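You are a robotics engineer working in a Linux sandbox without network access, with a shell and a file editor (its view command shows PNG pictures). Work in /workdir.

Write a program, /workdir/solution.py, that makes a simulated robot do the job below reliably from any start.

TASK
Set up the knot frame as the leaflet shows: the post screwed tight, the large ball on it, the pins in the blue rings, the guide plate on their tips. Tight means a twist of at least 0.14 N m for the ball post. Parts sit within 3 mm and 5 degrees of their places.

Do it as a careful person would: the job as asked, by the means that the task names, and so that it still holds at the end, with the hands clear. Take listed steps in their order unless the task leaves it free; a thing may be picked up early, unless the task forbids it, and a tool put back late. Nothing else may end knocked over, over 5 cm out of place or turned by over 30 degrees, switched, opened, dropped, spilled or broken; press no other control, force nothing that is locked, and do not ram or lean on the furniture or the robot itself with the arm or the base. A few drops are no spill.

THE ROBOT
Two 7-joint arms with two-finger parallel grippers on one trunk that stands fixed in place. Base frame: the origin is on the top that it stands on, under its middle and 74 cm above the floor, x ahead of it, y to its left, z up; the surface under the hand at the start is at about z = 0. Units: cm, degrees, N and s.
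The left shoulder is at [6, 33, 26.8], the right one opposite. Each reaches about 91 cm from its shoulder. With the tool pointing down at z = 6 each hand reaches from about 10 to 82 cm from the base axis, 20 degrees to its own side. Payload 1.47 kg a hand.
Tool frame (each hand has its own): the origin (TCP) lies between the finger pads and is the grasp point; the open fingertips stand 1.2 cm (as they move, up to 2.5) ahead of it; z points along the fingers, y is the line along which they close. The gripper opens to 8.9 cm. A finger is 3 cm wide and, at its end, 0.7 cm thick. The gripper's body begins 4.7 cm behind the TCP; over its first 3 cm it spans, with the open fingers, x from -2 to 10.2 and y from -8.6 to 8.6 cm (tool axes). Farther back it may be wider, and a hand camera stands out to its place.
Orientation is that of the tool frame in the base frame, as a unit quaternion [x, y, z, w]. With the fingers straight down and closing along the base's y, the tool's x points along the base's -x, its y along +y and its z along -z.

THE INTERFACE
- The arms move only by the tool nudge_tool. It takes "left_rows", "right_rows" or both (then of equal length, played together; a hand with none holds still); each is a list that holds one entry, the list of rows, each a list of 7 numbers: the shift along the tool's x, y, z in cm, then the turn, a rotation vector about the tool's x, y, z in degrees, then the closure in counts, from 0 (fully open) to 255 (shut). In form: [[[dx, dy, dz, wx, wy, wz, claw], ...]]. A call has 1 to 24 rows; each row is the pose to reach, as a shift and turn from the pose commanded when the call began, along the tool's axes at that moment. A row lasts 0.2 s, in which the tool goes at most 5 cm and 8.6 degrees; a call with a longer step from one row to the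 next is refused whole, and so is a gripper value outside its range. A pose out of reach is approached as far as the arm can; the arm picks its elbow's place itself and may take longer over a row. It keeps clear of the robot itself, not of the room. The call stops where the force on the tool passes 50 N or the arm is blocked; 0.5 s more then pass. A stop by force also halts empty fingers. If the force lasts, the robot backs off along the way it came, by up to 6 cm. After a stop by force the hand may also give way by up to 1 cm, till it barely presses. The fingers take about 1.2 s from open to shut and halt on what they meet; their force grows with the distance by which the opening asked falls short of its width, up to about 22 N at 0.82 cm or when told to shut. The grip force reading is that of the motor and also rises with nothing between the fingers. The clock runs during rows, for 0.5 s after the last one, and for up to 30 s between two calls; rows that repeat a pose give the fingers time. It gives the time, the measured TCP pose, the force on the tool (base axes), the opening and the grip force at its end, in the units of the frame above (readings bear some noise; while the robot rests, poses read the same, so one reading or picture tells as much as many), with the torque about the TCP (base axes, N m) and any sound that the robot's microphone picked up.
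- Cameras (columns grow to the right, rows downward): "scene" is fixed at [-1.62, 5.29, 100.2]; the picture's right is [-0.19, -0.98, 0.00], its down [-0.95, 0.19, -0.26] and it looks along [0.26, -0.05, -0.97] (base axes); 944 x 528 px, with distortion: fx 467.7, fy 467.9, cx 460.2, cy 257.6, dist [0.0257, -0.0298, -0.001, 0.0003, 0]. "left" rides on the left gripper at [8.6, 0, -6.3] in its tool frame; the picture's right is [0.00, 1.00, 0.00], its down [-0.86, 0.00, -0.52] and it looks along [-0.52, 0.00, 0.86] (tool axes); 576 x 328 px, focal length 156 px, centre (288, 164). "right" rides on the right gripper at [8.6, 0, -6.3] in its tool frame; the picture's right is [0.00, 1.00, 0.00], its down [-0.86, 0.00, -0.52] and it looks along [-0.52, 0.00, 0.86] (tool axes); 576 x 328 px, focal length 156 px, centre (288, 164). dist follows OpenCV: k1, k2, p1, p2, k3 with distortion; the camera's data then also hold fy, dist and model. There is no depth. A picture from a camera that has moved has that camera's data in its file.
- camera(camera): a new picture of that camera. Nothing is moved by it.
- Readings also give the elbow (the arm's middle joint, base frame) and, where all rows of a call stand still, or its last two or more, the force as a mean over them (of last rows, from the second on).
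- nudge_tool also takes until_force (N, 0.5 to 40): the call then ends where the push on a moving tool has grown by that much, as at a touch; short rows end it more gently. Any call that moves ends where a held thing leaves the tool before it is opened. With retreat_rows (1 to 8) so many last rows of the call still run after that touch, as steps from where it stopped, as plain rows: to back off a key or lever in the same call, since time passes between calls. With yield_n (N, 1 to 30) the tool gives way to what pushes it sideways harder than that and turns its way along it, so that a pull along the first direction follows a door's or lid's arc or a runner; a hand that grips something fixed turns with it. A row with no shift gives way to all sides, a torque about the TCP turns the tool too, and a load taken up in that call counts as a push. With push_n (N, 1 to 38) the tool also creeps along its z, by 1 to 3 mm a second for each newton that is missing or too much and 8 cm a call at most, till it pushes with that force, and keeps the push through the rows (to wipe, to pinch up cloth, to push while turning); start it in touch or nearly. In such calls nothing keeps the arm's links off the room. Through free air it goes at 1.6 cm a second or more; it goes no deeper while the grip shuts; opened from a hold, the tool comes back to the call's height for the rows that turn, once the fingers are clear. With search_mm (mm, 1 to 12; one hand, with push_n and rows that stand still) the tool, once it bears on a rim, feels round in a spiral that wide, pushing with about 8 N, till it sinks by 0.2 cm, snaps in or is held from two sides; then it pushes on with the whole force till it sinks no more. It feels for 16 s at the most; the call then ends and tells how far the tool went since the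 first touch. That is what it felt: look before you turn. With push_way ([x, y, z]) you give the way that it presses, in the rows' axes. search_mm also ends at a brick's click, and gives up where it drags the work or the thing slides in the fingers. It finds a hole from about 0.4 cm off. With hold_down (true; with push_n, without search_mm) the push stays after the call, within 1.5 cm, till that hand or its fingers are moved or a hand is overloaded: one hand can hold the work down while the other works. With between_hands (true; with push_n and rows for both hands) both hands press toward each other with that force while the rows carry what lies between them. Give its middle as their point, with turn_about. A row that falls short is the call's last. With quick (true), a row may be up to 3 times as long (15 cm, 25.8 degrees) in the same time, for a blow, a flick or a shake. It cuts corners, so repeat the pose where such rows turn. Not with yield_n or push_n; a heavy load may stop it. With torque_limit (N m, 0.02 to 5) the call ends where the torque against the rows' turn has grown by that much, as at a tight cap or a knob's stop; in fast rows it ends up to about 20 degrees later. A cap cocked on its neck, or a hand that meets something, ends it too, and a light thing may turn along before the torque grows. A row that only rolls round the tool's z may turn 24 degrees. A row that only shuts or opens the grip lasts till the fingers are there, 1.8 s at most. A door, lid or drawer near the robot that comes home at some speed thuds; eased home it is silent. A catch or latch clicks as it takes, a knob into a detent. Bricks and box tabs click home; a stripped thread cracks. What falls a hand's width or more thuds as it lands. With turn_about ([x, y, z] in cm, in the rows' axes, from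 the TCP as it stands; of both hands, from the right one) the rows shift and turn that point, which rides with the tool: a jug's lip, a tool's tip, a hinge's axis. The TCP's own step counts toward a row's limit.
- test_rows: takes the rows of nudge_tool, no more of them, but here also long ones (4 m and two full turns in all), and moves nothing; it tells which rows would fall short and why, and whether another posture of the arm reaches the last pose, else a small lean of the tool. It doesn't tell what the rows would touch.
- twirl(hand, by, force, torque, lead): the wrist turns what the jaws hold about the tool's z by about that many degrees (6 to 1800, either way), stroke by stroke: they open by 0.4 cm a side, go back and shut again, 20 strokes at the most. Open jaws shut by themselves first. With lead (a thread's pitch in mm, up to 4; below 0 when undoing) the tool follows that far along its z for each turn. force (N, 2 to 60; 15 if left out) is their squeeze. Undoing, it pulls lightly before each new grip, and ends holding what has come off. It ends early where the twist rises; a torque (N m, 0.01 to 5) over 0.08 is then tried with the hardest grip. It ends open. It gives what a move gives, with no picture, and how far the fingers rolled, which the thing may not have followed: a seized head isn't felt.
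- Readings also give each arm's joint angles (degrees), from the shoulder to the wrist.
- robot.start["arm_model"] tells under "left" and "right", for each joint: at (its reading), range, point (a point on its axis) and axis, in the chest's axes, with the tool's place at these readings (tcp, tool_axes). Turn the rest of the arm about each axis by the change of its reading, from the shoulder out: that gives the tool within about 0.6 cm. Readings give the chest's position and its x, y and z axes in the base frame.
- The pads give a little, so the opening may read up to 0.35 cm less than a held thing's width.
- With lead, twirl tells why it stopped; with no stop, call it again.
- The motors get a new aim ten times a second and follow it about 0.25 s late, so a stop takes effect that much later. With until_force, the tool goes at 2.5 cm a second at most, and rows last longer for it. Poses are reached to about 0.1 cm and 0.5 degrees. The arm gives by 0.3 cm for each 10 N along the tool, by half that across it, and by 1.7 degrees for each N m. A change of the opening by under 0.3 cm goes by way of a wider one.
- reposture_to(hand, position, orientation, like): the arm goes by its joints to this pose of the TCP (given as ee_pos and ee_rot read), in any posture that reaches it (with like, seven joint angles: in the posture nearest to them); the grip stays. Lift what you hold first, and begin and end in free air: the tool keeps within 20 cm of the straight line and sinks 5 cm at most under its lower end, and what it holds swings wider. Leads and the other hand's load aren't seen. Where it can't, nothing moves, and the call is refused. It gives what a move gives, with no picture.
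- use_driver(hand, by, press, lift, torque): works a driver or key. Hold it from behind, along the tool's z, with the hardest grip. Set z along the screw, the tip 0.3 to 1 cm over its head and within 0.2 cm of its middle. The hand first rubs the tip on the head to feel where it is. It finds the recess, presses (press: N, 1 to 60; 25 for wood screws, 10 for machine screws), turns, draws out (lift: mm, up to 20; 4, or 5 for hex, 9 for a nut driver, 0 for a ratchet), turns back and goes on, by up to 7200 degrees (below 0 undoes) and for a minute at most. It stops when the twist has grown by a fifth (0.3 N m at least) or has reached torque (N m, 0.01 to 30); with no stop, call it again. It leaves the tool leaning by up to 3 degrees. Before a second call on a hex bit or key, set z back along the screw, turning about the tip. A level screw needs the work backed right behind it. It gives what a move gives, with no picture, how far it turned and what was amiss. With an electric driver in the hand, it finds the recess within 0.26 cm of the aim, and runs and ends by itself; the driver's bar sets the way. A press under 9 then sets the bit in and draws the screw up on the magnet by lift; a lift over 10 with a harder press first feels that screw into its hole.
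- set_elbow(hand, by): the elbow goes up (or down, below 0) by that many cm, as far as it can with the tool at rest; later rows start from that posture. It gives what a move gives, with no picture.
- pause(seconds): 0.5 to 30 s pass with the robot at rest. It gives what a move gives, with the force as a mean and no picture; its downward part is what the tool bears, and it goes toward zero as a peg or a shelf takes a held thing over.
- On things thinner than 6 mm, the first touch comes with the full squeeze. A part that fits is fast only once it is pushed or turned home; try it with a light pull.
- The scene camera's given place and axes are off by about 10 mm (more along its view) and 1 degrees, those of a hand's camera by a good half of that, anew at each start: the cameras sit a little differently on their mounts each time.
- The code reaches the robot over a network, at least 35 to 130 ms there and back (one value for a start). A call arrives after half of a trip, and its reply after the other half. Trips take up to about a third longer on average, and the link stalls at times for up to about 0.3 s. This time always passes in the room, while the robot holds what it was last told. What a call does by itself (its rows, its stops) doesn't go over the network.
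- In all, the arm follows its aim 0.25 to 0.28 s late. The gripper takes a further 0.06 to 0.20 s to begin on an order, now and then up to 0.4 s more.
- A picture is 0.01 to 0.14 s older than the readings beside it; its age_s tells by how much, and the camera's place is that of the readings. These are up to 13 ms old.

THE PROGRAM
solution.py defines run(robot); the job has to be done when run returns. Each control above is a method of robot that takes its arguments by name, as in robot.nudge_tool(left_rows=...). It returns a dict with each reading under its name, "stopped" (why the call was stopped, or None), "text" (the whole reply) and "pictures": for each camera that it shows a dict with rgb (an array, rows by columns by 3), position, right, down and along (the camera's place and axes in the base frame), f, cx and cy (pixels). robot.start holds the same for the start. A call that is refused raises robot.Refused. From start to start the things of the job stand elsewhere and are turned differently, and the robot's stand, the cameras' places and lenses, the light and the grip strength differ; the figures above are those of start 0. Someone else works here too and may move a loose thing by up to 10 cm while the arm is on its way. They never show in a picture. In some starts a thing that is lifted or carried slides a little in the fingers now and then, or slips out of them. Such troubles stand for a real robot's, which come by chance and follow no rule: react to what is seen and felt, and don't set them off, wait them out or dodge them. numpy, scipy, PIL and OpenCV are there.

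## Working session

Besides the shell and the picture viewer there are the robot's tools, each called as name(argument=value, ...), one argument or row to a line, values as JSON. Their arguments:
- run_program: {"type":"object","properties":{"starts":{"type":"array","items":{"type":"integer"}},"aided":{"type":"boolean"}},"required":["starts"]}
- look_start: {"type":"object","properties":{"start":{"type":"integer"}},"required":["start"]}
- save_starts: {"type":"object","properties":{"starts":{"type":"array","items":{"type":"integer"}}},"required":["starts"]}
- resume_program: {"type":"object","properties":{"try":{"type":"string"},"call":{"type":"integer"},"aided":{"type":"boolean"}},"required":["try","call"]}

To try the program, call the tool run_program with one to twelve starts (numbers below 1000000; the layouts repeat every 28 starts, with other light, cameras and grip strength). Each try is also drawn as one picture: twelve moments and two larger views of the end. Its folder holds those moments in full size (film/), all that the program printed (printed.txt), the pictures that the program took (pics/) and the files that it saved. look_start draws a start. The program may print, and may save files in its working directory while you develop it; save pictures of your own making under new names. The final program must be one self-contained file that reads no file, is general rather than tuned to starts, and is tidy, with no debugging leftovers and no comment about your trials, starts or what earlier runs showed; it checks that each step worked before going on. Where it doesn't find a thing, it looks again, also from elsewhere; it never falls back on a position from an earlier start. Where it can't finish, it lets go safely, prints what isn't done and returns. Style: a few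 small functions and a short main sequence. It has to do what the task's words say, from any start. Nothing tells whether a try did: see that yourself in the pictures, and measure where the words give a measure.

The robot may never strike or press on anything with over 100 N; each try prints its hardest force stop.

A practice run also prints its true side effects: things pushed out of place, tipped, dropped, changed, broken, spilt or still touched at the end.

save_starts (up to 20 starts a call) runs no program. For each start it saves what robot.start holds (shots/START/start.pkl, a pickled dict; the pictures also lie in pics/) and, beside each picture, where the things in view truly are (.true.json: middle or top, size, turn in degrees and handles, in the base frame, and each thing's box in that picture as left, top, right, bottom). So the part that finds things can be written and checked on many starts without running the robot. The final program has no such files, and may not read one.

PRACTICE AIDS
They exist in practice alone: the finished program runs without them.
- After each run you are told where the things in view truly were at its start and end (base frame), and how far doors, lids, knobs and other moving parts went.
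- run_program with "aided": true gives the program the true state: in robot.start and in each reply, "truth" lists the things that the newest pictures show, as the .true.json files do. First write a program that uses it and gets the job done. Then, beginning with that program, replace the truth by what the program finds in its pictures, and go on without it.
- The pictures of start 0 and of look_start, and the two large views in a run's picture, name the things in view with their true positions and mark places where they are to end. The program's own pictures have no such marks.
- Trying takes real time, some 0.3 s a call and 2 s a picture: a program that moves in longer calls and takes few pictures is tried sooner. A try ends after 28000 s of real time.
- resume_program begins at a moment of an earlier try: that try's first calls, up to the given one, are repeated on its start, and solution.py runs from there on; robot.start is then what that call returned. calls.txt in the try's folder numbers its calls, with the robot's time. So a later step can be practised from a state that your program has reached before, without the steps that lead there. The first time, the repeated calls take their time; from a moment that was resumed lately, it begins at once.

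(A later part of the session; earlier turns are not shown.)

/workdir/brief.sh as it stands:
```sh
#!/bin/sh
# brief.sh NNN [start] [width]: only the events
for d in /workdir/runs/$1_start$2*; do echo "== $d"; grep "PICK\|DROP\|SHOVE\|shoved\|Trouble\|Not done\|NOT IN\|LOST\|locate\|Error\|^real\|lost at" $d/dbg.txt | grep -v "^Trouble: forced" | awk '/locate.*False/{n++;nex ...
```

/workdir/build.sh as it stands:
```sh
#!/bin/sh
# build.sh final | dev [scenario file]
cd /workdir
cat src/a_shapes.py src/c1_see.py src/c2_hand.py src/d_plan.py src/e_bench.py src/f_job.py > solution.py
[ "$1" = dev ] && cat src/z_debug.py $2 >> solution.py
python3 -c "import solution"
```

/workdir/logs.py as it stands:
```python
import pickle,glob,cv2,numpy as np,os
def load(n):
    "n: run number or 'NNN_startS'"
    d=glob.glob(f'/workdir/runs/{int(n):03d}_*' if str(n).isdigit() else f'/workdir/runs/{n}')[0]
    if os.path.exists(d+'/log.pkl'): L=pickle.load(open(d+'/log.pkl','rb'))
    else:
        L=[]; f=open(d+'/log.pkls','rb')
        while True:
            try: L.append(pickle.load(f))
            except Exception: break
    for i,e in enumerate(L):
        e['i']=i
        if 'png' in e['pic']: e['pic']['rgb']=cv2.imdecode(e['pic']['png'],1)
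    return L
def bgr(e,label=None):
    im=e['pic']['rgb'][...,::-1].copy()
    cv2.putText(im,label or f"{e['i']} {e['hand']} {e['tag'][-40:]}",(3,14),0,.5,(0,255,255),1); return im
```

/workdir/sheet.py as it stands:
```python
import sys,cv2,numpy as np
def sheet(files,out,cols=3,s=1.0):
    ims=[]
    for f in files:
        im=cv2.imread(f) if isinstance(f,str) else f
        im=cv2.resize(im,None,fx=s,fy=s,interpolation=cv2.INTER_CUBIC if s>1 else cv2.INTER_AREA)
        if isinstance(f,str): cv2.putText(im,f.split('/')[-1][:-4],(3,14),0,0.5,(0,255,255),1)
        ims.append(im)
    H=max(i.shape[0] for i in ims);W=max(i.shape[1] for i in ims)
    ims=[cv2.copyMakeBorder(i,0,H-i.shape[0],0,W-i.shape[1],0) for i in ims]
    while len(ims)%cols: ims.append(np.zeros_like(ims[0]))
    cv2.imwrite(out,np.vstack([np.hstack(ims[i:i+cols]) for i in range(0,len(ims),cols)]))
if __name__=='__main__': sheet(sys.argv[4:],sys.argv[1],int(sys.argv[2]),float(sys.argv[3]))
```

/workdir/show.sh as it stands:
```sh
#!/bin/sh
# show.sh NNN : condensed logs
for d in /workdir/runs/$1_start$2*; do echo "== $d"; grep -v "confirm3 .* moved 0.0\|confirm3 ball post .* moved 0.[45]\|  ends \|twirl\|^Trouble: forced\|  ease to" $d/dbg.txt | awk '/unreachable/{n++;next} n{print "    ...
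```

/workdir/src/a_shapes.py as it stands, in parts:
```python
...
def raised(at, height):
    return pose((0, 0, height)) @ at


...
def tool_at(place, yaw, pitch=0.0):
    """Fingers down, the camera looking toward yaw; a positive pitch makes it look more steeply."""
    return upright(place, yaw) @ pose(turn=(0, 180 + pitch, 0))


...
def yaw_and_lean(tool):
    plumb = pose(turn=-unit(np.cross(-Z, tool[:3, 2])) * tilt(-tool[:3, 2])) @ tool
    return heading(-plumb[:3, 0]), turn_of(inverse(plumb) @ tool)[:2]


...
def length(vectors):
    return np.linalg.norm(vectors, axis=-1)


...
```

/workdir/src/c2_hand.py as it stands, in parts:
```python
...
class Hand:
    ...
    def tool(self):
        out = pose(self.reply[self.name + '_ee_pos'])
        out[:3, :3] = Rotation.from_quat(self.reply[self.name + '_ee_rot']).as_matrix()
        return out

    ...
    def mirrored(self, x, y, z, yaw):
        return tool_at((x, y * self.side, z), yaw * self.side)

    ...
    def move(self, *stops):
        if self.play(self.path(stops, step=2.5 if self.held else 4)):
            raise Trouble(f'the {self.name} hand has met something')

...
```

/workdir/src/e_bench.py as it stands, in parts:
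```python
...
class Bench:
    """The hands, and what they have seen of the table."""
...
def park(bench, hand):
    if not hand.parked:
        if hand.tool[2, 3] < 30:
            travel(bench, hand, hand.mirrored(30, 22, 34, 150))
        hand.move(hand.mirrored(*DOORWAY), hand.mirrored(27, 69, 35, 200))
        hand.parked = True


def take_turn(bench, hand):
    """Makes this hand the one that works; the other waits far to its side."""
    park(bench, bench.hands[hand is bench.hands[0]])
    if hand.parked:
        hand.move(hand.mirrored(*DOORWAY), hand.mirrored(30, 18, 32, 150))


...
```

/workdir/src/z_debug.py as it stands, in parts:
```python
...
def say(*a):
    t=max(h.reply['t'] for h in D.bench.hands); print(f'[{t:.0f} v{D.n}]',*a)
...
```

```bash
cd /workdir; ./show.sh 026 15 | grep -v signs | head -70
```

```text
== /workdir/runs/026_start15
[74] SURVEY 0.12 -0.09 -0.70 -0.26 -0.14 0.06 | 0.12 -0.13 -0.03 0.34 -0.24 0.09 |
    base .05 -.04 -.00 yaw -.2;  rack -.02 -.04 yaw .0; block .12 .02 -.05 yaw .2;  post .03 -.04;  ball .02 -.08; plate .01 .03 yaw .3;
[97] PICK pin block at 38.72 19.72 1.25 left yaw -125 lean 0,-0 open 8.2 room 3.0
[117] FORCED DROP pin block 32.09 9.90 8.69
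[134]   locate pin block True [0.68, 0.68, 0.32, 0.24, 0.3, 0.27, -0.05] 36.64 17.57 1.25 tilt 0 err 0.04 -0.03 -0.05 yaw 0.4
[149]   locate pin block True [0.86, 0.86, 0.86, 0.26, 0.28, 0.31, 0.86] 36.55 17.61 1.25 tilt 0 err -0.05 0.01 -0.05 yaw 0.3
[149] PICK pin block at 36.55 17.61 1.25 left yaw 130 lean 0,0 open 8.2 room 2.6
[185]     stop 28.30 3.98 4.04 aim 28.30 4.03 3.78 gap 5.55 
[205]   confirm3 pin block 0.88 moved 0.11 err 0 -0.06 0.03 yaw -0.2 tilt 1.2/0
[205] PICK ball post at 40.33 10.86 1.60 left yaw 120 lean 0,0 open 4.8 room 2.4
[227] FORCED DROP ball post 30.21 5.13 9.07
[260]   locate ball post True [0.53, 0.58, 0.54, 0.54, 0.58, 0.54, -0.06] 41.14 8.54 1.10 tilt 90 err 0.04 0.04 0 tilt 90.0/89 head -71/-162.0
[273]   locate ball post True [0.8, 0.81, 0.81, 0.8] 41.16 8.50 1.10 tilt 90 err 0.06 0 0 tilt 90.0/89 head 107/-162.0
[273] PICK ball post at 41.16 8.50 1.10 left yaw 107 lean 0,45 open 4.8 room 1.6
[285]   confirm1 ball post 0.62 moved 0.04 err 0.07 0.04 0 tilt 90.0/89 head 108/-162.0
[298]   grip 0.92 change 0.01 -0.03 -0.69 err 0 0.10 -0.68 tilt 89.7/89 head 109/-162.0
[305]   grip 0.91 change 0 -0.01 -0.02 err 0.51 0.42 0.06 tilt 0.2/178 head -16/162.0
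   (5 unreachable)
[326]   confirm2 ball post -0.08 LOST err 1.92 1.81 1.00 tilt 0.0/87 head 0/134.0
   (5 unreachable)
[334]   locate ball post True [0.58, 0.11, 0.46, 0.57, -0.01, 0.52, 0.03] 26.55 2.18 4.95 tilt 87 err 0.15 -0.02 0.15 tilt 87.2/87 head 44/134.0
   (5 unreachable)
[342]   locate ball post True [0.19, 0.29, 0.67, 0.68] 26.42 2.17 4.79 tilt 94 err 0.02 -0.03 -0.01 tilt 94.4/87 head -133/134.0
   (4 unreachable)
[355] PICK ball post at 26.42 2.17 4.79 right yaw -133 lean 0,45 open 2.9 room 0.3
[373]   grip 0.88 change -0.01 0.01 -0.27 err 0.05 0.01 -0.26 tilt 95.0/87 head -134/134.0
[381]   grip 0.91 change 0 0 -0.02 err -0.21 0.20 0 tilt 0.1/177 head 129/69.0
[390]     stop 29.92 2.36 7.08 aim 29.93 2.38 6.53 gap 2.18 
[410]   confirm3 ball post 0.79 LOST err 0.06 0.03 -0.01 tilt 178.7/180 head 5/69.0
[410] PICK ball post at 28.46 3.83 6.19 right yaw 180 lean 0,-30 open 4.8 room 1.3
[436]   grip 0.83 change -0.01 0.01 -0.01 err -0.22 -0.04 -0.05 tilt 178.0/180 head -5/69.0
Trouble: there is no free way for the hand
[436]   grip 0.84 change -0.01 0 -0.01 err -0.24 -0.04 -0.06 tilt 177.2/180 head -4/69.0
[441]   grip 0.93 change 0 0.01 -0.01 err 0.01 0.21 -0.03 tilt 177.7/179 head -83/-11.0
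   (5 unreachable)
[495]   locate ball post False [0.56, 0.57, 0.49, 0.43, 0.43]   err -0.10 0.20 0.04 tilt 178.0/180 head -85/-11.0
   (5 unreachable)
[502]   locate ball post True [0.48, 0.47, 0.52, 0.51, 0.37, 0.46, 0.45] 36.24 21.19 1.94 tilt 36 err 0.14 0.39 0.34 tilt 36.5/180 head -102/-11.0
   (5 unreachable)
[512]   locate ball post True [0.58, 0.56, 0.55, 0.56, 0.43, 0.52, 0.56] 36.06 20.85 1.60 tilt 180 err -0.04 0.05 0 tilt 180.0/180 head 57/-11.0
[512] PICK ball post at 36.06 20.85 1.60 left yaw 120 lean 0,-30 open 4.8 room 3.0
[524]   confirm1 ball post 0.58 moved 0.04 err -0.05 0.09 0 tilt 180.0/180 head 56/-11.0
[544]   grip 0.92 change 0 0 -0.11 err -0.07 -0.01 -0.26 tilt 89.9/90 head -120/-30.0
   (5 unreachable)
[567]   confirm2 pin block 0.80 moved 0.04 err -0.01 -0.04 0 yaw -0.0 tilt 1.0/0
   (5 unreachable)
[577]   locate ball post False [0.53, 0.49, 0.5, 0.44, 0.46, 0.39, 0.45]   err 0.50 -0.20 1.50 tilt 90.0/89 head -120/-22.0
   (5 unreachable)
[588]   locate ball post True [0.36, 0.3, 0.53, 0.51, 0.53, 0.44, 0.5] 35.69 21.24 1.10 tilt 90 err 0.19 0.04 0 tilt 90.0/89 head -113/-22.0
   (5 unreachable)
[598]   locate ball post True [0.58, 0.46, 0.82, 0.43, 0.82, 0.58, 0.82] 35.55 21.24 1.10 tilt 90 err 0.05 0.04 0 tilt 90.0/89 head -115/-22.0
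   (2 unreachable)
[598] PICK ball post at 35.55 21.24 1.10 left yaw 65 lean 0,-30 open 4.8 room 0.6
[608]   confirm1 ball post 0.70 moved 0.22 err 0.02 -0.18 0 tilt 90.0/89 head -112/-22.0
[619]   grip 0.78 change 0 0.01 0.16 err -0.09 -0.11 0.17 tilt 90.3/89 head -114/-21.0
[624]   grip 0.77 change -0.01 -0.02 0.07 err 0.09 0.19 0.16 tilt 0.6/2
[630]     stop 29.30 5.79 7.47 aim 29.37 5.80 6.35 gap 2.19 
[636]     stop 29.40 5.78 7.47 aim 29.41 5.79 6.35 gap 2.19 
[642]     stop 29.42 5.90 7.39 aim 29.41 5.87 6.35 gap 2.19 
[648]     stop 29.49 5.86 7.48 aim 29.48 5.77 6.35 gap 2.19 
[654]     stop 29.38 5.66 7.48 aim 29.37 5.69 6.35 gap 2.19 
[662]     stop 29.43 5.90 6.67 aim 29.31 5.86 6.35 gap 2.13 
   (5 unreachable)
[678] PICK ball post at 28.31 4.00 5.82 left yaw 128 lean 0,0 open 3.6 room 1.5
[684]   confirm1 ball post 0.37 moved 0.02 err 0 0 0.02
   (10 unreachable)
[817]   confirm1 ball post 0.93 moved 0.31 err 0 0.04 0.21 tilt 2.4/0
[822]     lost at 29.75 19.56 31.45 aim 30.00 22.00 34.00 gap 8.88 
Trouble: the left hand does not get where it should
```

```bash
cd /workdir && ./show.sh 026 16 | awk '/PICK pin at/{p=1} p' | head -24; grep -n "DROP pin " runs/026_start1/dbg.txt;  awk '/DROP pin [0-9]/{p++} p>1' runs/026_start1/dbg.txt | cut -c1-150| head -12
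```

```text
[458] PICK pin at 21.47 -4.23 6.15 left yaw 150 lean 0,0 open 3.4 room 2.5
[480] FORCED DROP pin 21.43 3.25 19.20
[515]   locate pin True [0.34, 0.33, 0.14, 0.55, 0.51, 0.3, 0.81] 21.36 3.37 20.63 tilt 1 err 0.36 7.67 14.53 tilt 1.4/6
[530]   locate pin False [0.34]   err 0.36 7.67 14.53 tilt 1.4/6
[556]   locate pin True [0.9, 0.12, -0.09, -0.08, 0.54, 0.02, 0.2] 22.96 1.56 9.39 tilt 38 err 1.96 5.86 3.29 tilt 38.1/6
[568]   locate pin False [0.44]   err 1.96 5.86 3.29 tilt 38.1/6
[595]   locate pin True [0.63, 0.71, 0.82, 0.71, 0.81, 0.76, 0.1] 19.89 -6.03 6.57 tilt 48 err -1.11 -1.73 0.47 tilt 48.1/6
[608]   locate pin False [0.21]   err -1.11 -1.73 0.47 tilt 48.1/6
[619]   locate pin False [0.32]   err -1.11 -1.73 0.47 tilt 48.1/6
[630]   locate pin False [0.19]   err -1.11 -1.73 0.47 tilt 48.1/6
[642]   locate pin False [0.33]   err -1.11 -1.73 0.47 tilt 48.1/6
   (3 unreachable)
[654]   locate pin False [0.23]   err -1.11 -1.73 0.47 tilt 48.1/6
[666]   locate pin False [0.11]   err -1.11 -1.73 0.47 tilt 48.1/6
[689]   locate pin False [0.02]   err -1.11 -1.73 0.47 tilt 48.1/6
[717]   locate pin False [0.31]   err -1.11 -1.73 0.47 tilt 48.1/6
[728]   locate pin False [0.05]   err -1.11 -1.73 0.47 tilt 48.1/6
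[740]   locate pin False [0.17]   err -1.11 -1.73 0.47 tilt 48.1/6
[766]   locate pin False [-0.03]   err -1.11 -1.73 0.47 tilt 48.1/6
Trouble: the pin is nowhere to be seen
[811]   locate pin False [0.43, 0.23, 0.82, 0.37, 0.61, 0.39, 0.3]   err -1.11 -1.73 0.47 tilt 48.1/6
[839]   locate pin True [0.87, 0.9, 0.79, 0.5, 0.81, 0.03, 0.12] 23.94 -0.02 11.56 tilt 37 err 2.94 4.28 5.46 tilt 37.0/6
[852]   locate pin False [0.13]   err 2.94 4.28 5.46 tilt 37.0/6
[879]   locate pin True [0.78, 0.86, 0.62, 0.9, -0.09, 0.41, 0.09] 21.10 -3.94 6.82 tilt 18 err 0.10 0.36 0.72 tilt 17.7/6
5:[107 v15] FORCED DROP pin block 23.30 -0.85 8.79
35:[536 v64] FORCED DROP pin 21.35 -2.94 18.12
53:[742 v85] FORCED DROP pin 25.59 -13.36 15.93
[742 v85] FORCED DROP pin 25.59 -13.36 15.93
Trouble: forced drop 0.058
[778 v91]   locate pin False [0.18, 0.19, 0.65, 0.55, 0.52, 0.44, 0.1]   err 0.09 2.64 9.73 tilt 0.1/6 1.6s
[791 v94]   locate pin True [0.14, 0.76, 0.57, 0.74, 0.68, 0.51, 0.15] 25.47 0.62 4.86 tilt 36 err 4.17 3.62 -2.14 tilt 36.4/0 2.3s
[806 v97]   locate pin False [0.32]   err 4.17 3.62 -2.14 tilt 36.4/0 0.2s
[837 v100]   locate pin False [0.23, 0.06, -0.08, 0.17, 0.35, 0.39, 0.27]   err 4.17 3.62 -2.14 tilt 36.4/0 1.9s
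[850 v103]   locate pin False [0.1]   err 4.17 3.62 -2.14 tilt 36.4/0 0.2s
[862 v106]   locate pin False [0.23]   err 4.17 3.62 -2.14 tilt 36.4/0 0.3s
[874 v109]   locate pin False [0.4]   err 4.17 3.62 -2.14 tilt 36.4/0 0.2s
[874 v109]     unreachable left 1 23.00 -21.97 22.00 -1 [0. 0.]
[874 v109]     unreachable left 1 23.00 -21.97 26.00 -1 [0. 0.]
[878 v110]     unreachable left 1 25.65 -23.89 22.00 109 [0. 0.]
```

```bash
cd /workdir && tail -45 runs/026_start15/dbg.txt | cut -c1-170; grep -n "unreach" runs/026_start15/dbg.txt | head -12 | cut -c1-100; tail -32 runs/026_start15/calls.txt | cut -c1-200 | head -12
```

```text
[838 v101]     unreachable left 2 19.31 -8.13 24.16 0 [-0.  0.]
[843 v101]     lost at 29.81 19.58 31.81 aim 30.00 22.00 34.00 gap 8.88 
Trouble: the left hand does not get where it should
[849 v102]     unreachable left 3 29.54 2.42 12.16 128 [0. 0.]
[849 v102]     unreachable left 2 29.54 2.42 16.16 128 [0. 0.]
[849 v102]     unreachable left 2 27.38 -1.15 16.16 122 [-0.  0.]
[849 v102]     unreachable left 2 25.22 -4.70 20.16 117 [-0.  0.]
[849 v102]     unreachable left 2 22.01 -9.99 24.16 110 [ 0. -0.]
[849 v102]     unreachable left 3 26.41 3.40 12.16 18 [-0.  0.]
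[849 v102]     unreachable left 2 26.41 3.40 16.16 18 [-0.  0.]
[849 v102]     unreachable left 2 24.36 0.13 16.16 12 [0. 0.]
[849 v102]     unreachable left 2 22.33 -3.16 20.16 7 [-0.  0.]
[849 v102]     unreachable left 2 19.31 -8.13 24.16 0 [-0.  0.]
[854 v102]     lost at 29.94 19.48 31.49 aim 30.00 22.00 34.00 gap 8.88 
Trouble: the left hand does not get where it should
[860 v103]     unreachable left 3 29.54 2.42 12.16 128 [0. 0.]
[860 v103]     unreachable left 2 29.54 2.42 16.16 128 [0. 0.]
[860 v103]     unreachable left 2 27.38 -1.15 16.16 122 [-0.  0.]
[860 v103]     unreachable left 2 25.22 -4.70 20.16 117 [-0.  0.]
[860 v103]     unreachable left 2 22.01 -9.99 24.16 110 [ 0. -0.]
[860 v103]     unreachable left 3 26.41 3.40 12.16 18 [-0.  0.]
[860 v103]     unreachable left 2 26.41 3.40 16.16 18 [-0.  0.]
[860 v103]     unreachable left 2 24.36 0.13 16.16 12 [0. 0.]
[860 v103]     unreachable left 2 22.33 -3.16 20.16 7 [-0.  0.]
[860 v103]     unreachable left 2 19.31 -8.13 24.16 0 [-0.  0.]
[865 v103]     lost at 29.87 19.48 31.60 aim 30.00 22.00 34.00 gap 8.88 
Trouble: the left hand does not get where it should
[871 v104]     unreachable left 3 29.54 2.42 12.16 128 [0. 0.]
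[871 v104]     unreachable left 2 29.54 2.42 16.16 128 [0. 0.]
[871 v104]     unreachable left 2 27.38 -1.15 16.16 122 [-0.  0.]
[871 v104]     unreachable left 2 25.22 -4.70 20.16 117 [-0.  0.]
[871 v104]     unreachable left 2 22.01 -9.99 24.16 110 [ 0. -0.]
[871 v104]     unreachable left 3 26.41 3.40 12.16 18 [-0.  0.]
[871 v104]     unreachable left 2 26.41 3.40 16.16 18 [-0.  0.]
[871 v104]     unreachable left 2 24.36 0.13 16.16 12 [0. 0.]
[871 v104]     unreachable left 2 22.33 -3.16 20.16 7 [-0.  0.]
[871 v104]     unreachable left 2 19.31 -8.13 24.16 0 [-0.  0.]
[876 v104]     lost at 29.95 19.68 31.56 aim 30.00 22.00 34.00 gap 8.88 
Trouble: the left hand does not get where it should
[879 v104]     lost at 30.30 20.23 36.62 aim 27.00 69.00 35.00 gap 8.88 
Trouble: the left hand does not get where it should
Not done: the large ball on the post
Not done: the pins in the blue rings
Not done: the guide plate on their tips
real 819
30:[326 v48]     unreachable left 3 29.39 5.70 12.40 -122 [-0. -0.]
31:[326 v48]     unreachable left 2 29.39 5.70 16.40 -122 [-0. -0.]
32:[326 v48]     unreachable left 2 27.55 2.12 16.40 -128 [-0. -0.]
33:[326 v48]     unreachable left 2 25.68 -1.45 20.40 -133 [0. 0.]
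34:[326 v48]     unreachable left 2 22.83 -6.81 24.40 -140 [-0.  0.]
36:[326 v48]     unreachable left 1 29.39 5.70 22.00 -122 [-0. -0.]
37:[326 v48]     unreachable left 1 29.39 5.70 26.00 -122 [-0. -0.]
38:[326 v48]     unreachable left 1 27.55 2.12 26.00 -128 [-0. -0.]
39:[326 v48]     unreachable left 1 25.68 -1.45 30.00 -133 [0. 0.]
40:[326 v48]     unreachable left 1 22.83 -6.81 34.00 -140 [-0.  0.]
43:[342 v52]     unreachable left 2 27.73 3.79 12.13 -126 [-0.  0.]
44:[342 v52]     unreachable left 1 27.73 3.79 16.13 -126 [-0.  0.]
499 855.9 s nudge_tool
500 856.0 s test_rows
501 860.1 s nudge_tool
502 860.1 s camera
503 860.3 s test_rows
504 860.4 s test_rows
505 860.5 s test_rows
506 860.6 s test_rows
507 860.8 s test_rows
508 860.9 s test_rows
509 861.0 s test_rows
510 861.1 s test_rows
```

```bash
cd /workdir && cat > t41.py <<'E'
from off import *
ims=[]
for n,k in (('026_start16',0),('026_start1',1)):
    L=load(n)
    R=[e['i'] for e in L if 'retake' in e['tag'] or 'lookouts' in e['tag']]
    t0={0:480,1:742}[k]
    idx=[e['i'] for e in L if e['t']>t0]
    tr=[t for t in L[idx[0]]['truth'] if t['name']=='frame pin']; print(tr[:2])
    best=sorted(idx[:60],key=lambda i:length(L[i]['tool'][:3,3]-((21,-4.3,14) if k==0 else (25.5,-16,14))))[:2]
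    ims+=[cv2.resize(bgr(L[i]),None,fx=1.4,fy=1.4) for i in best]
cv2.imwrite('v/a.png',np.vstack([np.hstack(ims[:2]),np.hstack(ims[2:])]))
E
python3 t41.py
```

```text
[{'name': 'frame pin', 'centre': [21.0, -4.3, 6.1], 'size': [0.8, 0.8, 11.5], 'yaw': 96.0, 'tilt': 6, 'foot_top_z': [0.4, 11.9]}, {'name': 'frame pin', 'centre': [25.0, -6.1, 6.2], 'size': [0.8, 0.8, 11.5], 'yaw': 90.0, 'tilt': 0, 'foot_top_z': [0.4, 11.9]}]
[{'name': 'frame pin', 'centre': [21.3, -3.0, 7.0], 'size': [0.8, 0.8, 11.5], 'yaw': -131.0, 'tilt': 0, 'foot_top_z': [1.2, 12.7]}, {'name': 'frame pin', 'centre': [25.5, -16.0, 6.2], 'size': [0.8, 0.8, 11.5], 'yaw': 98.0, 'tilt': 6, 'foot_top_z': [0.4, 11.9]}]
```

View /workdir/v/a.png

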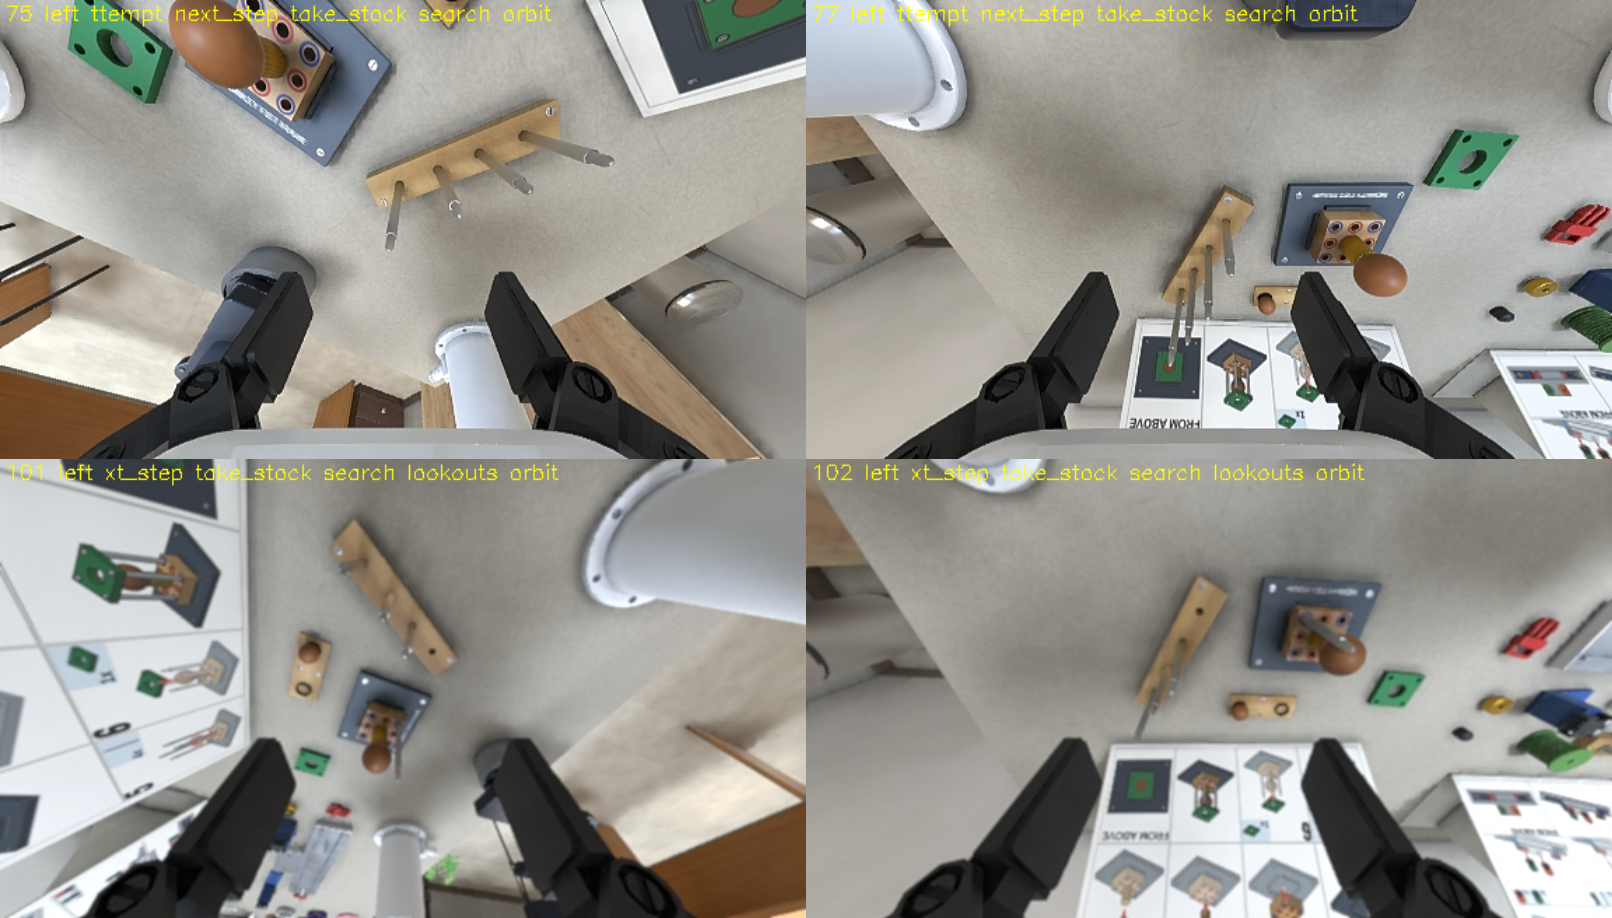

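```bash
cd /workdir && ls runs/026_start15 runs/026_start15/film; ls runs/026_start15/pics | wc -l; cat runs/026_start15/pics/$(ls runs/026_start15/pics | grep json | grep -v true | tail -1) | head -c 900; echo; grep -n "ease to" runs/026_start15/dbg.txt | cut -c1-120; cat > t42.py <<'E'
from off import *
L=load('026_start15'); last=None
for e in L:
    for t in e['truth']:
        if t['name']=='knot frame leaflet' and t['centre']!=last: last=t['centre']; print(e['i'],e['t'],last,e['hand'],e['tool'][:3,3],yaw_and_lean(e['tool']))
E
python3 t42.py
```

```text
runs/026_start15:
calls.txt
dbg.txt
film
film.png
log.pkls
pics
printed.txt
solution.py

runs/026_start15/film:
00_0s.png
01_27s.png
02_75s.png
03_110s.png
04_143s.png
05_185s.png
06_263s.png
07_330s.png
08_414s.png
09_516s.png
10_754s.png
11_879s.png
214
{"position": [33.9, 13.1, 18.35], "right": [0.844, -0.5362, -0.0069], "down": [-0.4562, -0.7245, 0.5167], "along": [-0.2821, -0.4329, -0.8561], "f": 156.2, "cx": 288.0, "cy": 164.0, "age_s": 0.131}
9:[174 v26]   ease to 28.32 4.01 2.45 yaw 180 lean 0,-1
28:[307 v46]   ease to 28.32 4.01 5.80 yaw 45 lean 0,-45
59:[384 v57]   ease to 28.32 4.01 5.80 yaw 135 lean 0,-50
70:[444 v66]   ease to 36.00 21.00 1.64 yaw 98 lean -0,-31
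95:[547 v80]   ease to 36.00 21.00 2.60 yaw 64 lean -8,59
128:[626 v93]   ease to 28.32 4.01 5.80 yaw 60 lean -0,60
0 15.8 [57.0, 8.2, 13.3] left [33.99 19.92 32.04] (np.float64(20.03586894866477), array([-0.09, -0.13]))
80 561.5 [57.1, 7.1, 13.3] left [26.56  3.37  8.71] (np.float64(17.718858638056993), array([0., 0.]))
```

View /workdir/runs/026_start15/film.png

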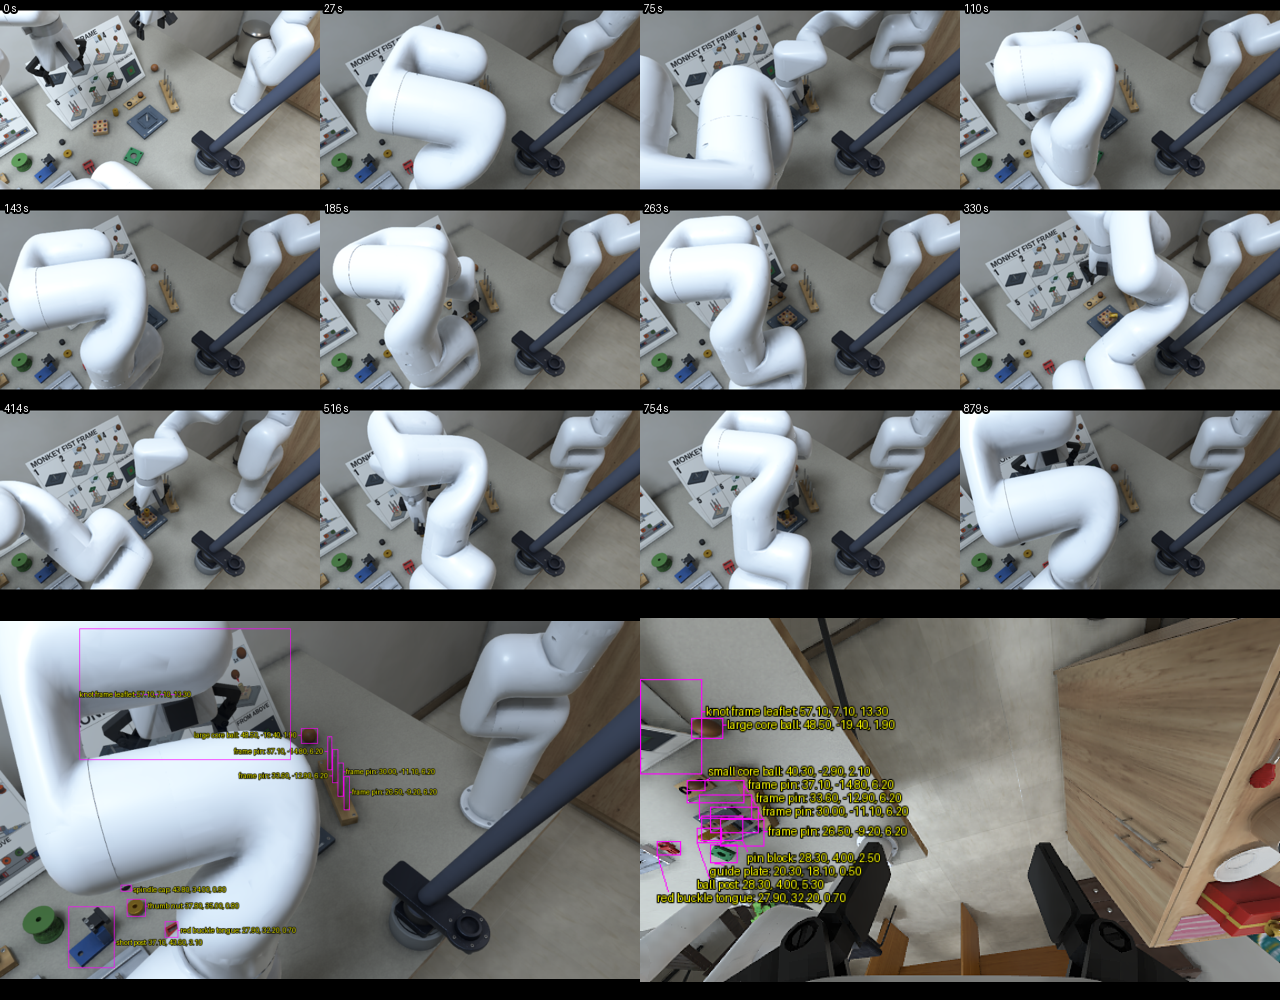

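```bash
cd /workdir
cat > scen/posture.py <<'E'
def scenario(robot):
    bench = Bench(robot); L, R = bench.hands
    def J(h, tag): say(tag, h.name, [round(j) for j in h.reply[h.name + '_joint angles']], [round(j) for j in h.reply[h.name + '_elbow']], h.tool[:3, 3].round(), round(yaw_and_lean(h.tool)[0]))
    for hand in sorted(bench.hands, key=lambda h: h.side * h.tool[1, 3]):
        J(hand, 'start'); hand.move(raised(hand.tool, max(0, 33 - hand.tool[2, 3])), hand.mirrored(40, 36, 35, 40))
    for h in (L, R):
        take_turn(bench, h); m = lambda x, y, z, yaw, p=0: tool_at((x, y * h.side, z), yaw * h.side, p)
        h.move(m(30, 22, 34, 150)); J(h, 'ready'); home = h.reply[h.name + '_joint angles']
        for rep in range(2):
            for tag, stop in [('plain', m(28, 4, 22, 20)), ('plain', m(28, 4, 22, 130)), ('plain', m(28, 4, 22, -120)), ('plain', m(20, -10, 20, 150)), ('plain', m(20, 20, 18, 150)), ('ready', m(30, 22, 34, 150)),
                              ('lean', m(41, 8.5, 14, 107, 45)), ('lean', m(30, 6, 18, 45, -45)), ('plain', m(28, 4, 22, 20)), ('plain', m(28, 4, 22, 130)), ('ready', m(30, 22, 34, 150))]:
                try: h.move(stop)
                except Trouble as t: say(t)
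                J(h, tag)
            if rep == 0:
                goal = m(30, 22, 34, 150); t0 = h.reply['t']
                h.reply = robot.reposture_to(hand=h.name, position=list(goal[:3, 3]), orientation=list(Rotation.from_matrix(goal[:3, :3]).as_quat()), like=home)
                h.aim = h.tool; J(h, 'repostured'); say(h.reply['text'][:300])
            else:
                h.reply = robot.set_elbow(hand=h.name, by=20); J(h, 'elbow up')
                for like in ([0, 0, 0, 100, 0, 80, 0], [30, 0, -30, 100, 0, 80, 0]):
                    h.reply = robot.reposture_to(hand=h.name, position=list(goal[:3, 3]), orientation=list(Rotation.from_matrix(goal[:3, :3]).as_quat()), like=like)
                    h.aim = h.tool; J(h, 'nominal')
        park(bench, h); J(h, 'parked')
    print({k: [(j['at'], j['range']) for j in v['joints']] if isinstance(v, dict) and 'joints' in v else str(v)[:600] for k, v in robot.start['arm_model'].items()})
E
./build.sh dev scen/posture.py
```

```text
(no output)
```

run_program(
  starts=[15],
  aided=true,
)

```text
start 15: the program ran to its end; ended at 206 s after 61 calls; force stops 0; side effects: none; picture: runs/027_start15/film.png
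truly, at the start (base frame, cm): pin block middle [38.6, 19.7, 1.3], turned -125.0 degrees; large core ball middle [48.5, -19.4, 1.9], turned 86.0 degrees; frame pin middle [26.5, -9.2, 6.2], turned 90.0 degrees; frame pin middle [30.0, -11.1, 6.2], turned 90.0 degrees; frame pin middle [33.6, -12.9, 6.2], turned 90.0 degrees; frame pin middle [37.1, -14.8, 6.2], turned 90.0 degrees; guide plate middle [20.3, 18.1, 0.5], turned -70.0 degrees; ball post middle [40.3, 10.9, 1.6], turned -157.0 degrees; small core ball middle [40.3, -2.9, 2.1], turned 90.0 degrees; knot frame leaflet middle [57.0, 8.2, 13.3], turned -87.0 degrees; spindle cap middle [43.8, 34.0, 0.9], turned -90.0 degrees; thumb nut middle [37.8, 35.0, 0.8], turned -90.0 degrees; red buckle tongue middle [27.9, 32.2, 0.7], turned -10.0 degrees; short post middle [37.1, 43.6, 3.1], turned 96.0 degrees; green bobbin middle [45.3, 48.5, 2.2], turned 90.0 degrees; bobbin spindle middle [44.8, 57.4, 4.2], turned 90.0 degrees
truly, at the end (base frame, cm): pin block middle [38.6, 19.7, 1.3], turned -125.0 degrees; large core ball middle [48.5, -19.4, 1.9], turned 86.0 degrees; frame pin middle [26.5, -9.2, 6.2], turned 90.0 degrees; frame pin middle [30.0, -11.1, 6.2], turned 90.0 degrees; frame pin middle [33.6, -12.9, 6.2], turned 90.0 degrees; frame pin middle [37.1, -14.8, 6.2], turned 90.0 degrees; guide plate middle [20.3, 18.1, 0.5], turned -70.0 degrees; ball post middle [40.3, 10.9, 1.6], turned -157.0 degrees; cuff loom bed middle [30.4, 60.0, 2.1], turned -90.0 degrees; long post middle [37.0, 78.5, 3.1], turned -95.0 degrees; bobbin spindle middle [44.8, 62.6, 4.2], turned 90.0 degrees; orange bobbin middle [45.3, 71.5, 2.2], turned 90.0 degrees; bobbin spindle middle [44.8, 57.4, 4.2], turned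 90.0 degrees; green bobbin middle [45.3, 48.5, 2.2], turned 90.0 degrees; short post middle [37.1, 43.6, 3.1], turned 96.0 degrees
```

```bash
cd /workdir && cut -c1-700 runs/027_start15/dbg.txt | sed 's/ v0\]/]/'
```

```text
[0] start right [46, -14, -8, 115, -2, 80, -141] [5, -35, 57] [38. -8. 33.] 0
[3] start left [83, -44, -45, 122, -30, 92, -135] [7, 51, 51] [39. 24. 34.] 0
[18] ready left [36, -42, -7, 134, -5, 88, 0] [-7, 43, 52] [30. 22. 34.] 150
[23] plain left [75, -21, -21, 138, -8, 62, -100] [6, 39, 56] [28.  4. 22.] 20
[27] plain left [58, -20, -5, 138, -2, 62, 4] [4, 37, 56] [28.  4. 22.] 130
[31] plain left [42, -20, 10, 138, 4, 62, 110] [2, 36, 56] [28.  4. 22.] -120
[35] plain left [55, -2, 16, 124, 1, 58, 41] [7, 29, 56] [ 20. -10.  20.] 150
[38] plain left [48, -62, -4, 169, -4, 73, 17] [-9, 51, 45] [20. 20. 18.] 150
[40] ready left [46, -44, -13, 134, -9, 90, 6] [-5, 46, 51] [30. 22. 34.] 150
[44] lean left [100, -39, -83, 160, -7, 1, -55] [14, 50, 50] [41.  9. 14.] 107
[49] lean left [106, -3, -34, 134, -42, 78, -42] [8, 30, 56] [30.  6. 18.] 45
[52] plain left [112, -34, -52, 137, -28, 68, -83] [15, 44, 53] [28.  4. 22.] 20
[56] plain left [89, -24, -33, 138, -14, 63, 15] [9, 41, 55] [28.  4. 22.] 130
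[59] ready left [72, -51, -28, 133, -22, 94, 21] [2, 53, 49] [30. 22. 34.] 150
[60] repostured left [34, -42, -6, 134, -4, 88, 0] [-7, 43, 52] [30. 22. 34.] 150
[60] t: 60.3
left_ee_pos: [29.99, 21.94, 33.97]
left_ee_rot: [0.965, -0.261, 0.0, 0.002]
left_ft_force: [-0.2, -0.5, -0.2]
left_wrist_torque: [0.01, -0.01, 0.01]
left_finger_gap: 8.9
left_grip_force: 0.0
left_joint angles: [34.5, -42.4, -6.4, 133.9, -4.1, 88.2, -0.4]
left_elbow: [-6.7, 42.57, 52.23]
righ
[65] plain left [72, -21, -18, 138, -7, 62, -101] [6, 39, 56] [28.  4. 22.] 20
[69] plain left [56, -20, -3, 138, -1, 62, 4] [3, 37, 56] [28.  4. 22.] 130
[74] plain left [39, -20, 12, 138, 5, 62, 109] [1, 36, 56] [28.  4. 22.] -120
[77] plain left [53, -1, 19, 124, 0, 58, 42] [7, 29, 56] [ 20. -10.  20.] 150
[80] plain left [47, -62, -3, 169, -3, 73, 16] [-10, 50, 45] [20. 20. 18.] 150
[82] ready left [44, -43, -12, 134, -8, 89, 5] [-5, 45, 51] [30. 22. 34.] 150
[86] lean left [100, -39, -82, 160, -4, 1, -58] [15, 50, 50] [41.  9. 14.] 107
[91] lean left [104, -3, -32, 134, -42, 78, -42] [8, 30, 57] [30.  6. 18.] 45
[95] plain left [111, -33, -50, 137, -27, 68, -84] [14, 44, 53] [28.  4. 22.] 20
[99] plain left [88, -23, -32, 138, -14, 63, 14] [8, 41, 55] [28.  4. 22.] 130
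[101] ready left [71, -50, -28, 133, -21, 94, 21] [2, 52, 49] [30. 22. 34.] 150
[102] elbow up left [46, -44, -14, 134, -9, 89, 6] [-4, 46, 52] [30. 22. 34.] 150
[104] nominal left [26, -42, 0, 134, 0, 88, -5] [-8, 40, 52] [30. 22. 34.] 150
[104] nominal left [26, -42, -1, 134, 0, 88, -5] [-8, 40, 52] [30. 22. 34.] 150
[109] parked left [0, -20, -50, 109, -15, 84, -26] [-1, 37, 56] [27. 69. 35.] -160
[115] ready right [11, -42, 9, 134, 6, 89, -12] [-10, -35, 52] [ 30. -22.  34.] -150
[120] plain right [48, -20, 4, 138, 2, 62, -109] [2, -37, 56] [28. -4. 22.] -20
[124] plain right [31, -21, 20, 138, 8, 62, -4] [0, -35, 56] [28. -4. 22.] -130
[128] plain right [12, -25, 37, 138, 17, 64, 98] [-3, -32, 55] [28. -4. 22.] 120
[132] plain right [27, -2, 44, 124, 2, 58, 40] [6, -29, 56] [20. 10. 20.] -150
[134] plain right [30, -64, 12, 169, 11, 75, 2] [-15, -44, 44] [ 20. -20.  18.] -150
[137] ready right [22, -42, 2, 134, 1, 88, -7] [-8, -39, 52] [ 30. -22.  34.] -150
[140] lean right [100, -34, -73, 158, 38, 3, -89] [14, -47, 52] [41. -8. 14.] -107
[146] lean right [83, -3, -11, 134, -41, 77, -43] [7, -29, 56] [30. -6. 18.] -45
[149] plain right [88, -24, -32, 138, -14, 63, -95] [8, -41, 56] [28. -4. 22.] -20
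[153] plain right [68, -20, -14, 138, -6, 62, 7] [5, -38, 56] [28. -4. 22.] -130
[156] ready right [56, -45, -19, 133, -14, 90, 12] [-3, -48, 51] [ 30. -22.  34.] -150
[157] repostured right [12, -43, 8, 134, 6, 88, -12] [-10, -35, 52] [ 30. -22.  34.] -150
[157] t: 157.2
left_ee_pos: [26.92, 69.15, 34.79]
left_ee_rot: [0.984, 0.176, 0.002, 0.001]
left_ft_force: [-0.5, -0.6, 0.2]
left_wrist_torque: [0.02, 0.02, 0.01]
left_finger_gap: 8.9
left_grip_force: 0.1
left_joint angles: [-0.6, -19.9, -49.5, 109.3, -14.8, 84.1, -26.6]
left_elbow: [-0.96, 36.88, 55.62]

[162] plain right [48, -20, 4, 138, 2, 62, -108] [2, -36, 56] [28. -4. 22.] -20
[166] plain right [32, -21, 19, 138, 8, 62, -4] [0, -35, 56] [28. -4. 22.] -130
[170] plain right [12, -25, 36, 138, 16, 64, 99] [-3, -32, 55] [28. -4. 22.] 120
[174] plain right [28, -2, 44, 123, 1, 58, 41] [7, -28, 56] [20. 10. 20.] -150
[177] plain right [30, -64, 11, 169, 11, 75, 3] [-15, -44, 44] [ 20. -20.  18.] -150
[179] ready right [22, -42, 1, 134, 1, 88, -7] [-9, -39, 52] [ 30. -22.  34.] -150
[183] lean right [99, -34, -71, 158, 39, 3, -90] [13, -47, 52] [41. -9. 14.] -107
[188] lean right [82, -2, -10, 134, -41, 77, -43] [7, -29, 56] [30. -6. 18.] -45
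[192] plain right [88, -24, -32, 138, -14, 63, -96] [8, -41, 55] [28. -4. 22.] -20
[196] plain right [70, -21, -15, 138, -6, 62, 8] [5, -39, 56] [28. -4. 22.] -130
[198] ready right [56, -46, -19, 134, -14, 91, 12] [-3, -49, 51] [ 30. -22.  34.] -150
[199] elbow up right [49, -44, -15, 134, -11, 90, 8] [-4, -47, 51] [ 30. -22.  34.] -150
[200] nominal right [25, -42, 0, 134, 0, 88, -5] [-8, -40, 52] [ 30. -22.  34.] -150
[201] nominal right [26, -42, -1, 134, 0, 88, -5] [-8, -40, 52] [ 30. -22.  34.] -150
[205] parked right [-1, -20, -49, 109, -15, 84, -26] [-1, -37, 56] [ 27. -69.  35.] 160
{'left': "{'at': [82.6, -44.1, -45.44, 121.89, -29.84, 91.96, -134.62], 'range': [[-175.0, 175.0], [-116.0, 118.0], [-175.0, 175.0], [-3.0, 181.0], [-175.0, 175.0], [-95.0, 178.0], [-175.0, 175.0]], 'point': [[6.0, 33.0, 0.0], [6.0, 33.0, 0.0], [3.37, 53.22, 21.05], [7.42, 51.08, 23.61], [34.05, 29.6, 31.54], [34.05, 29.6, 31.54], [39.41, 24.2, 21.84]], 'axis': [[0.0, 0.0, -1.0], [0.9917, 0.1288, 0.0], [0.0896, -0.6901, -0.7181], [0.6299, 0.5978, -0.4959], [-0.7024, 0.7109, -0.0351], [0.7113, 0.7029, 0.0016], [-0.0018, -0.0004, 1.0]], 'slides': [False, False, False, False, False, False, False], 'tcp': [", 'right': "{'at': [45.89, -14.48, -7.46, 114.58, -1.9, 79.79, -140.99], 'range': [[-175.
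real 112
```

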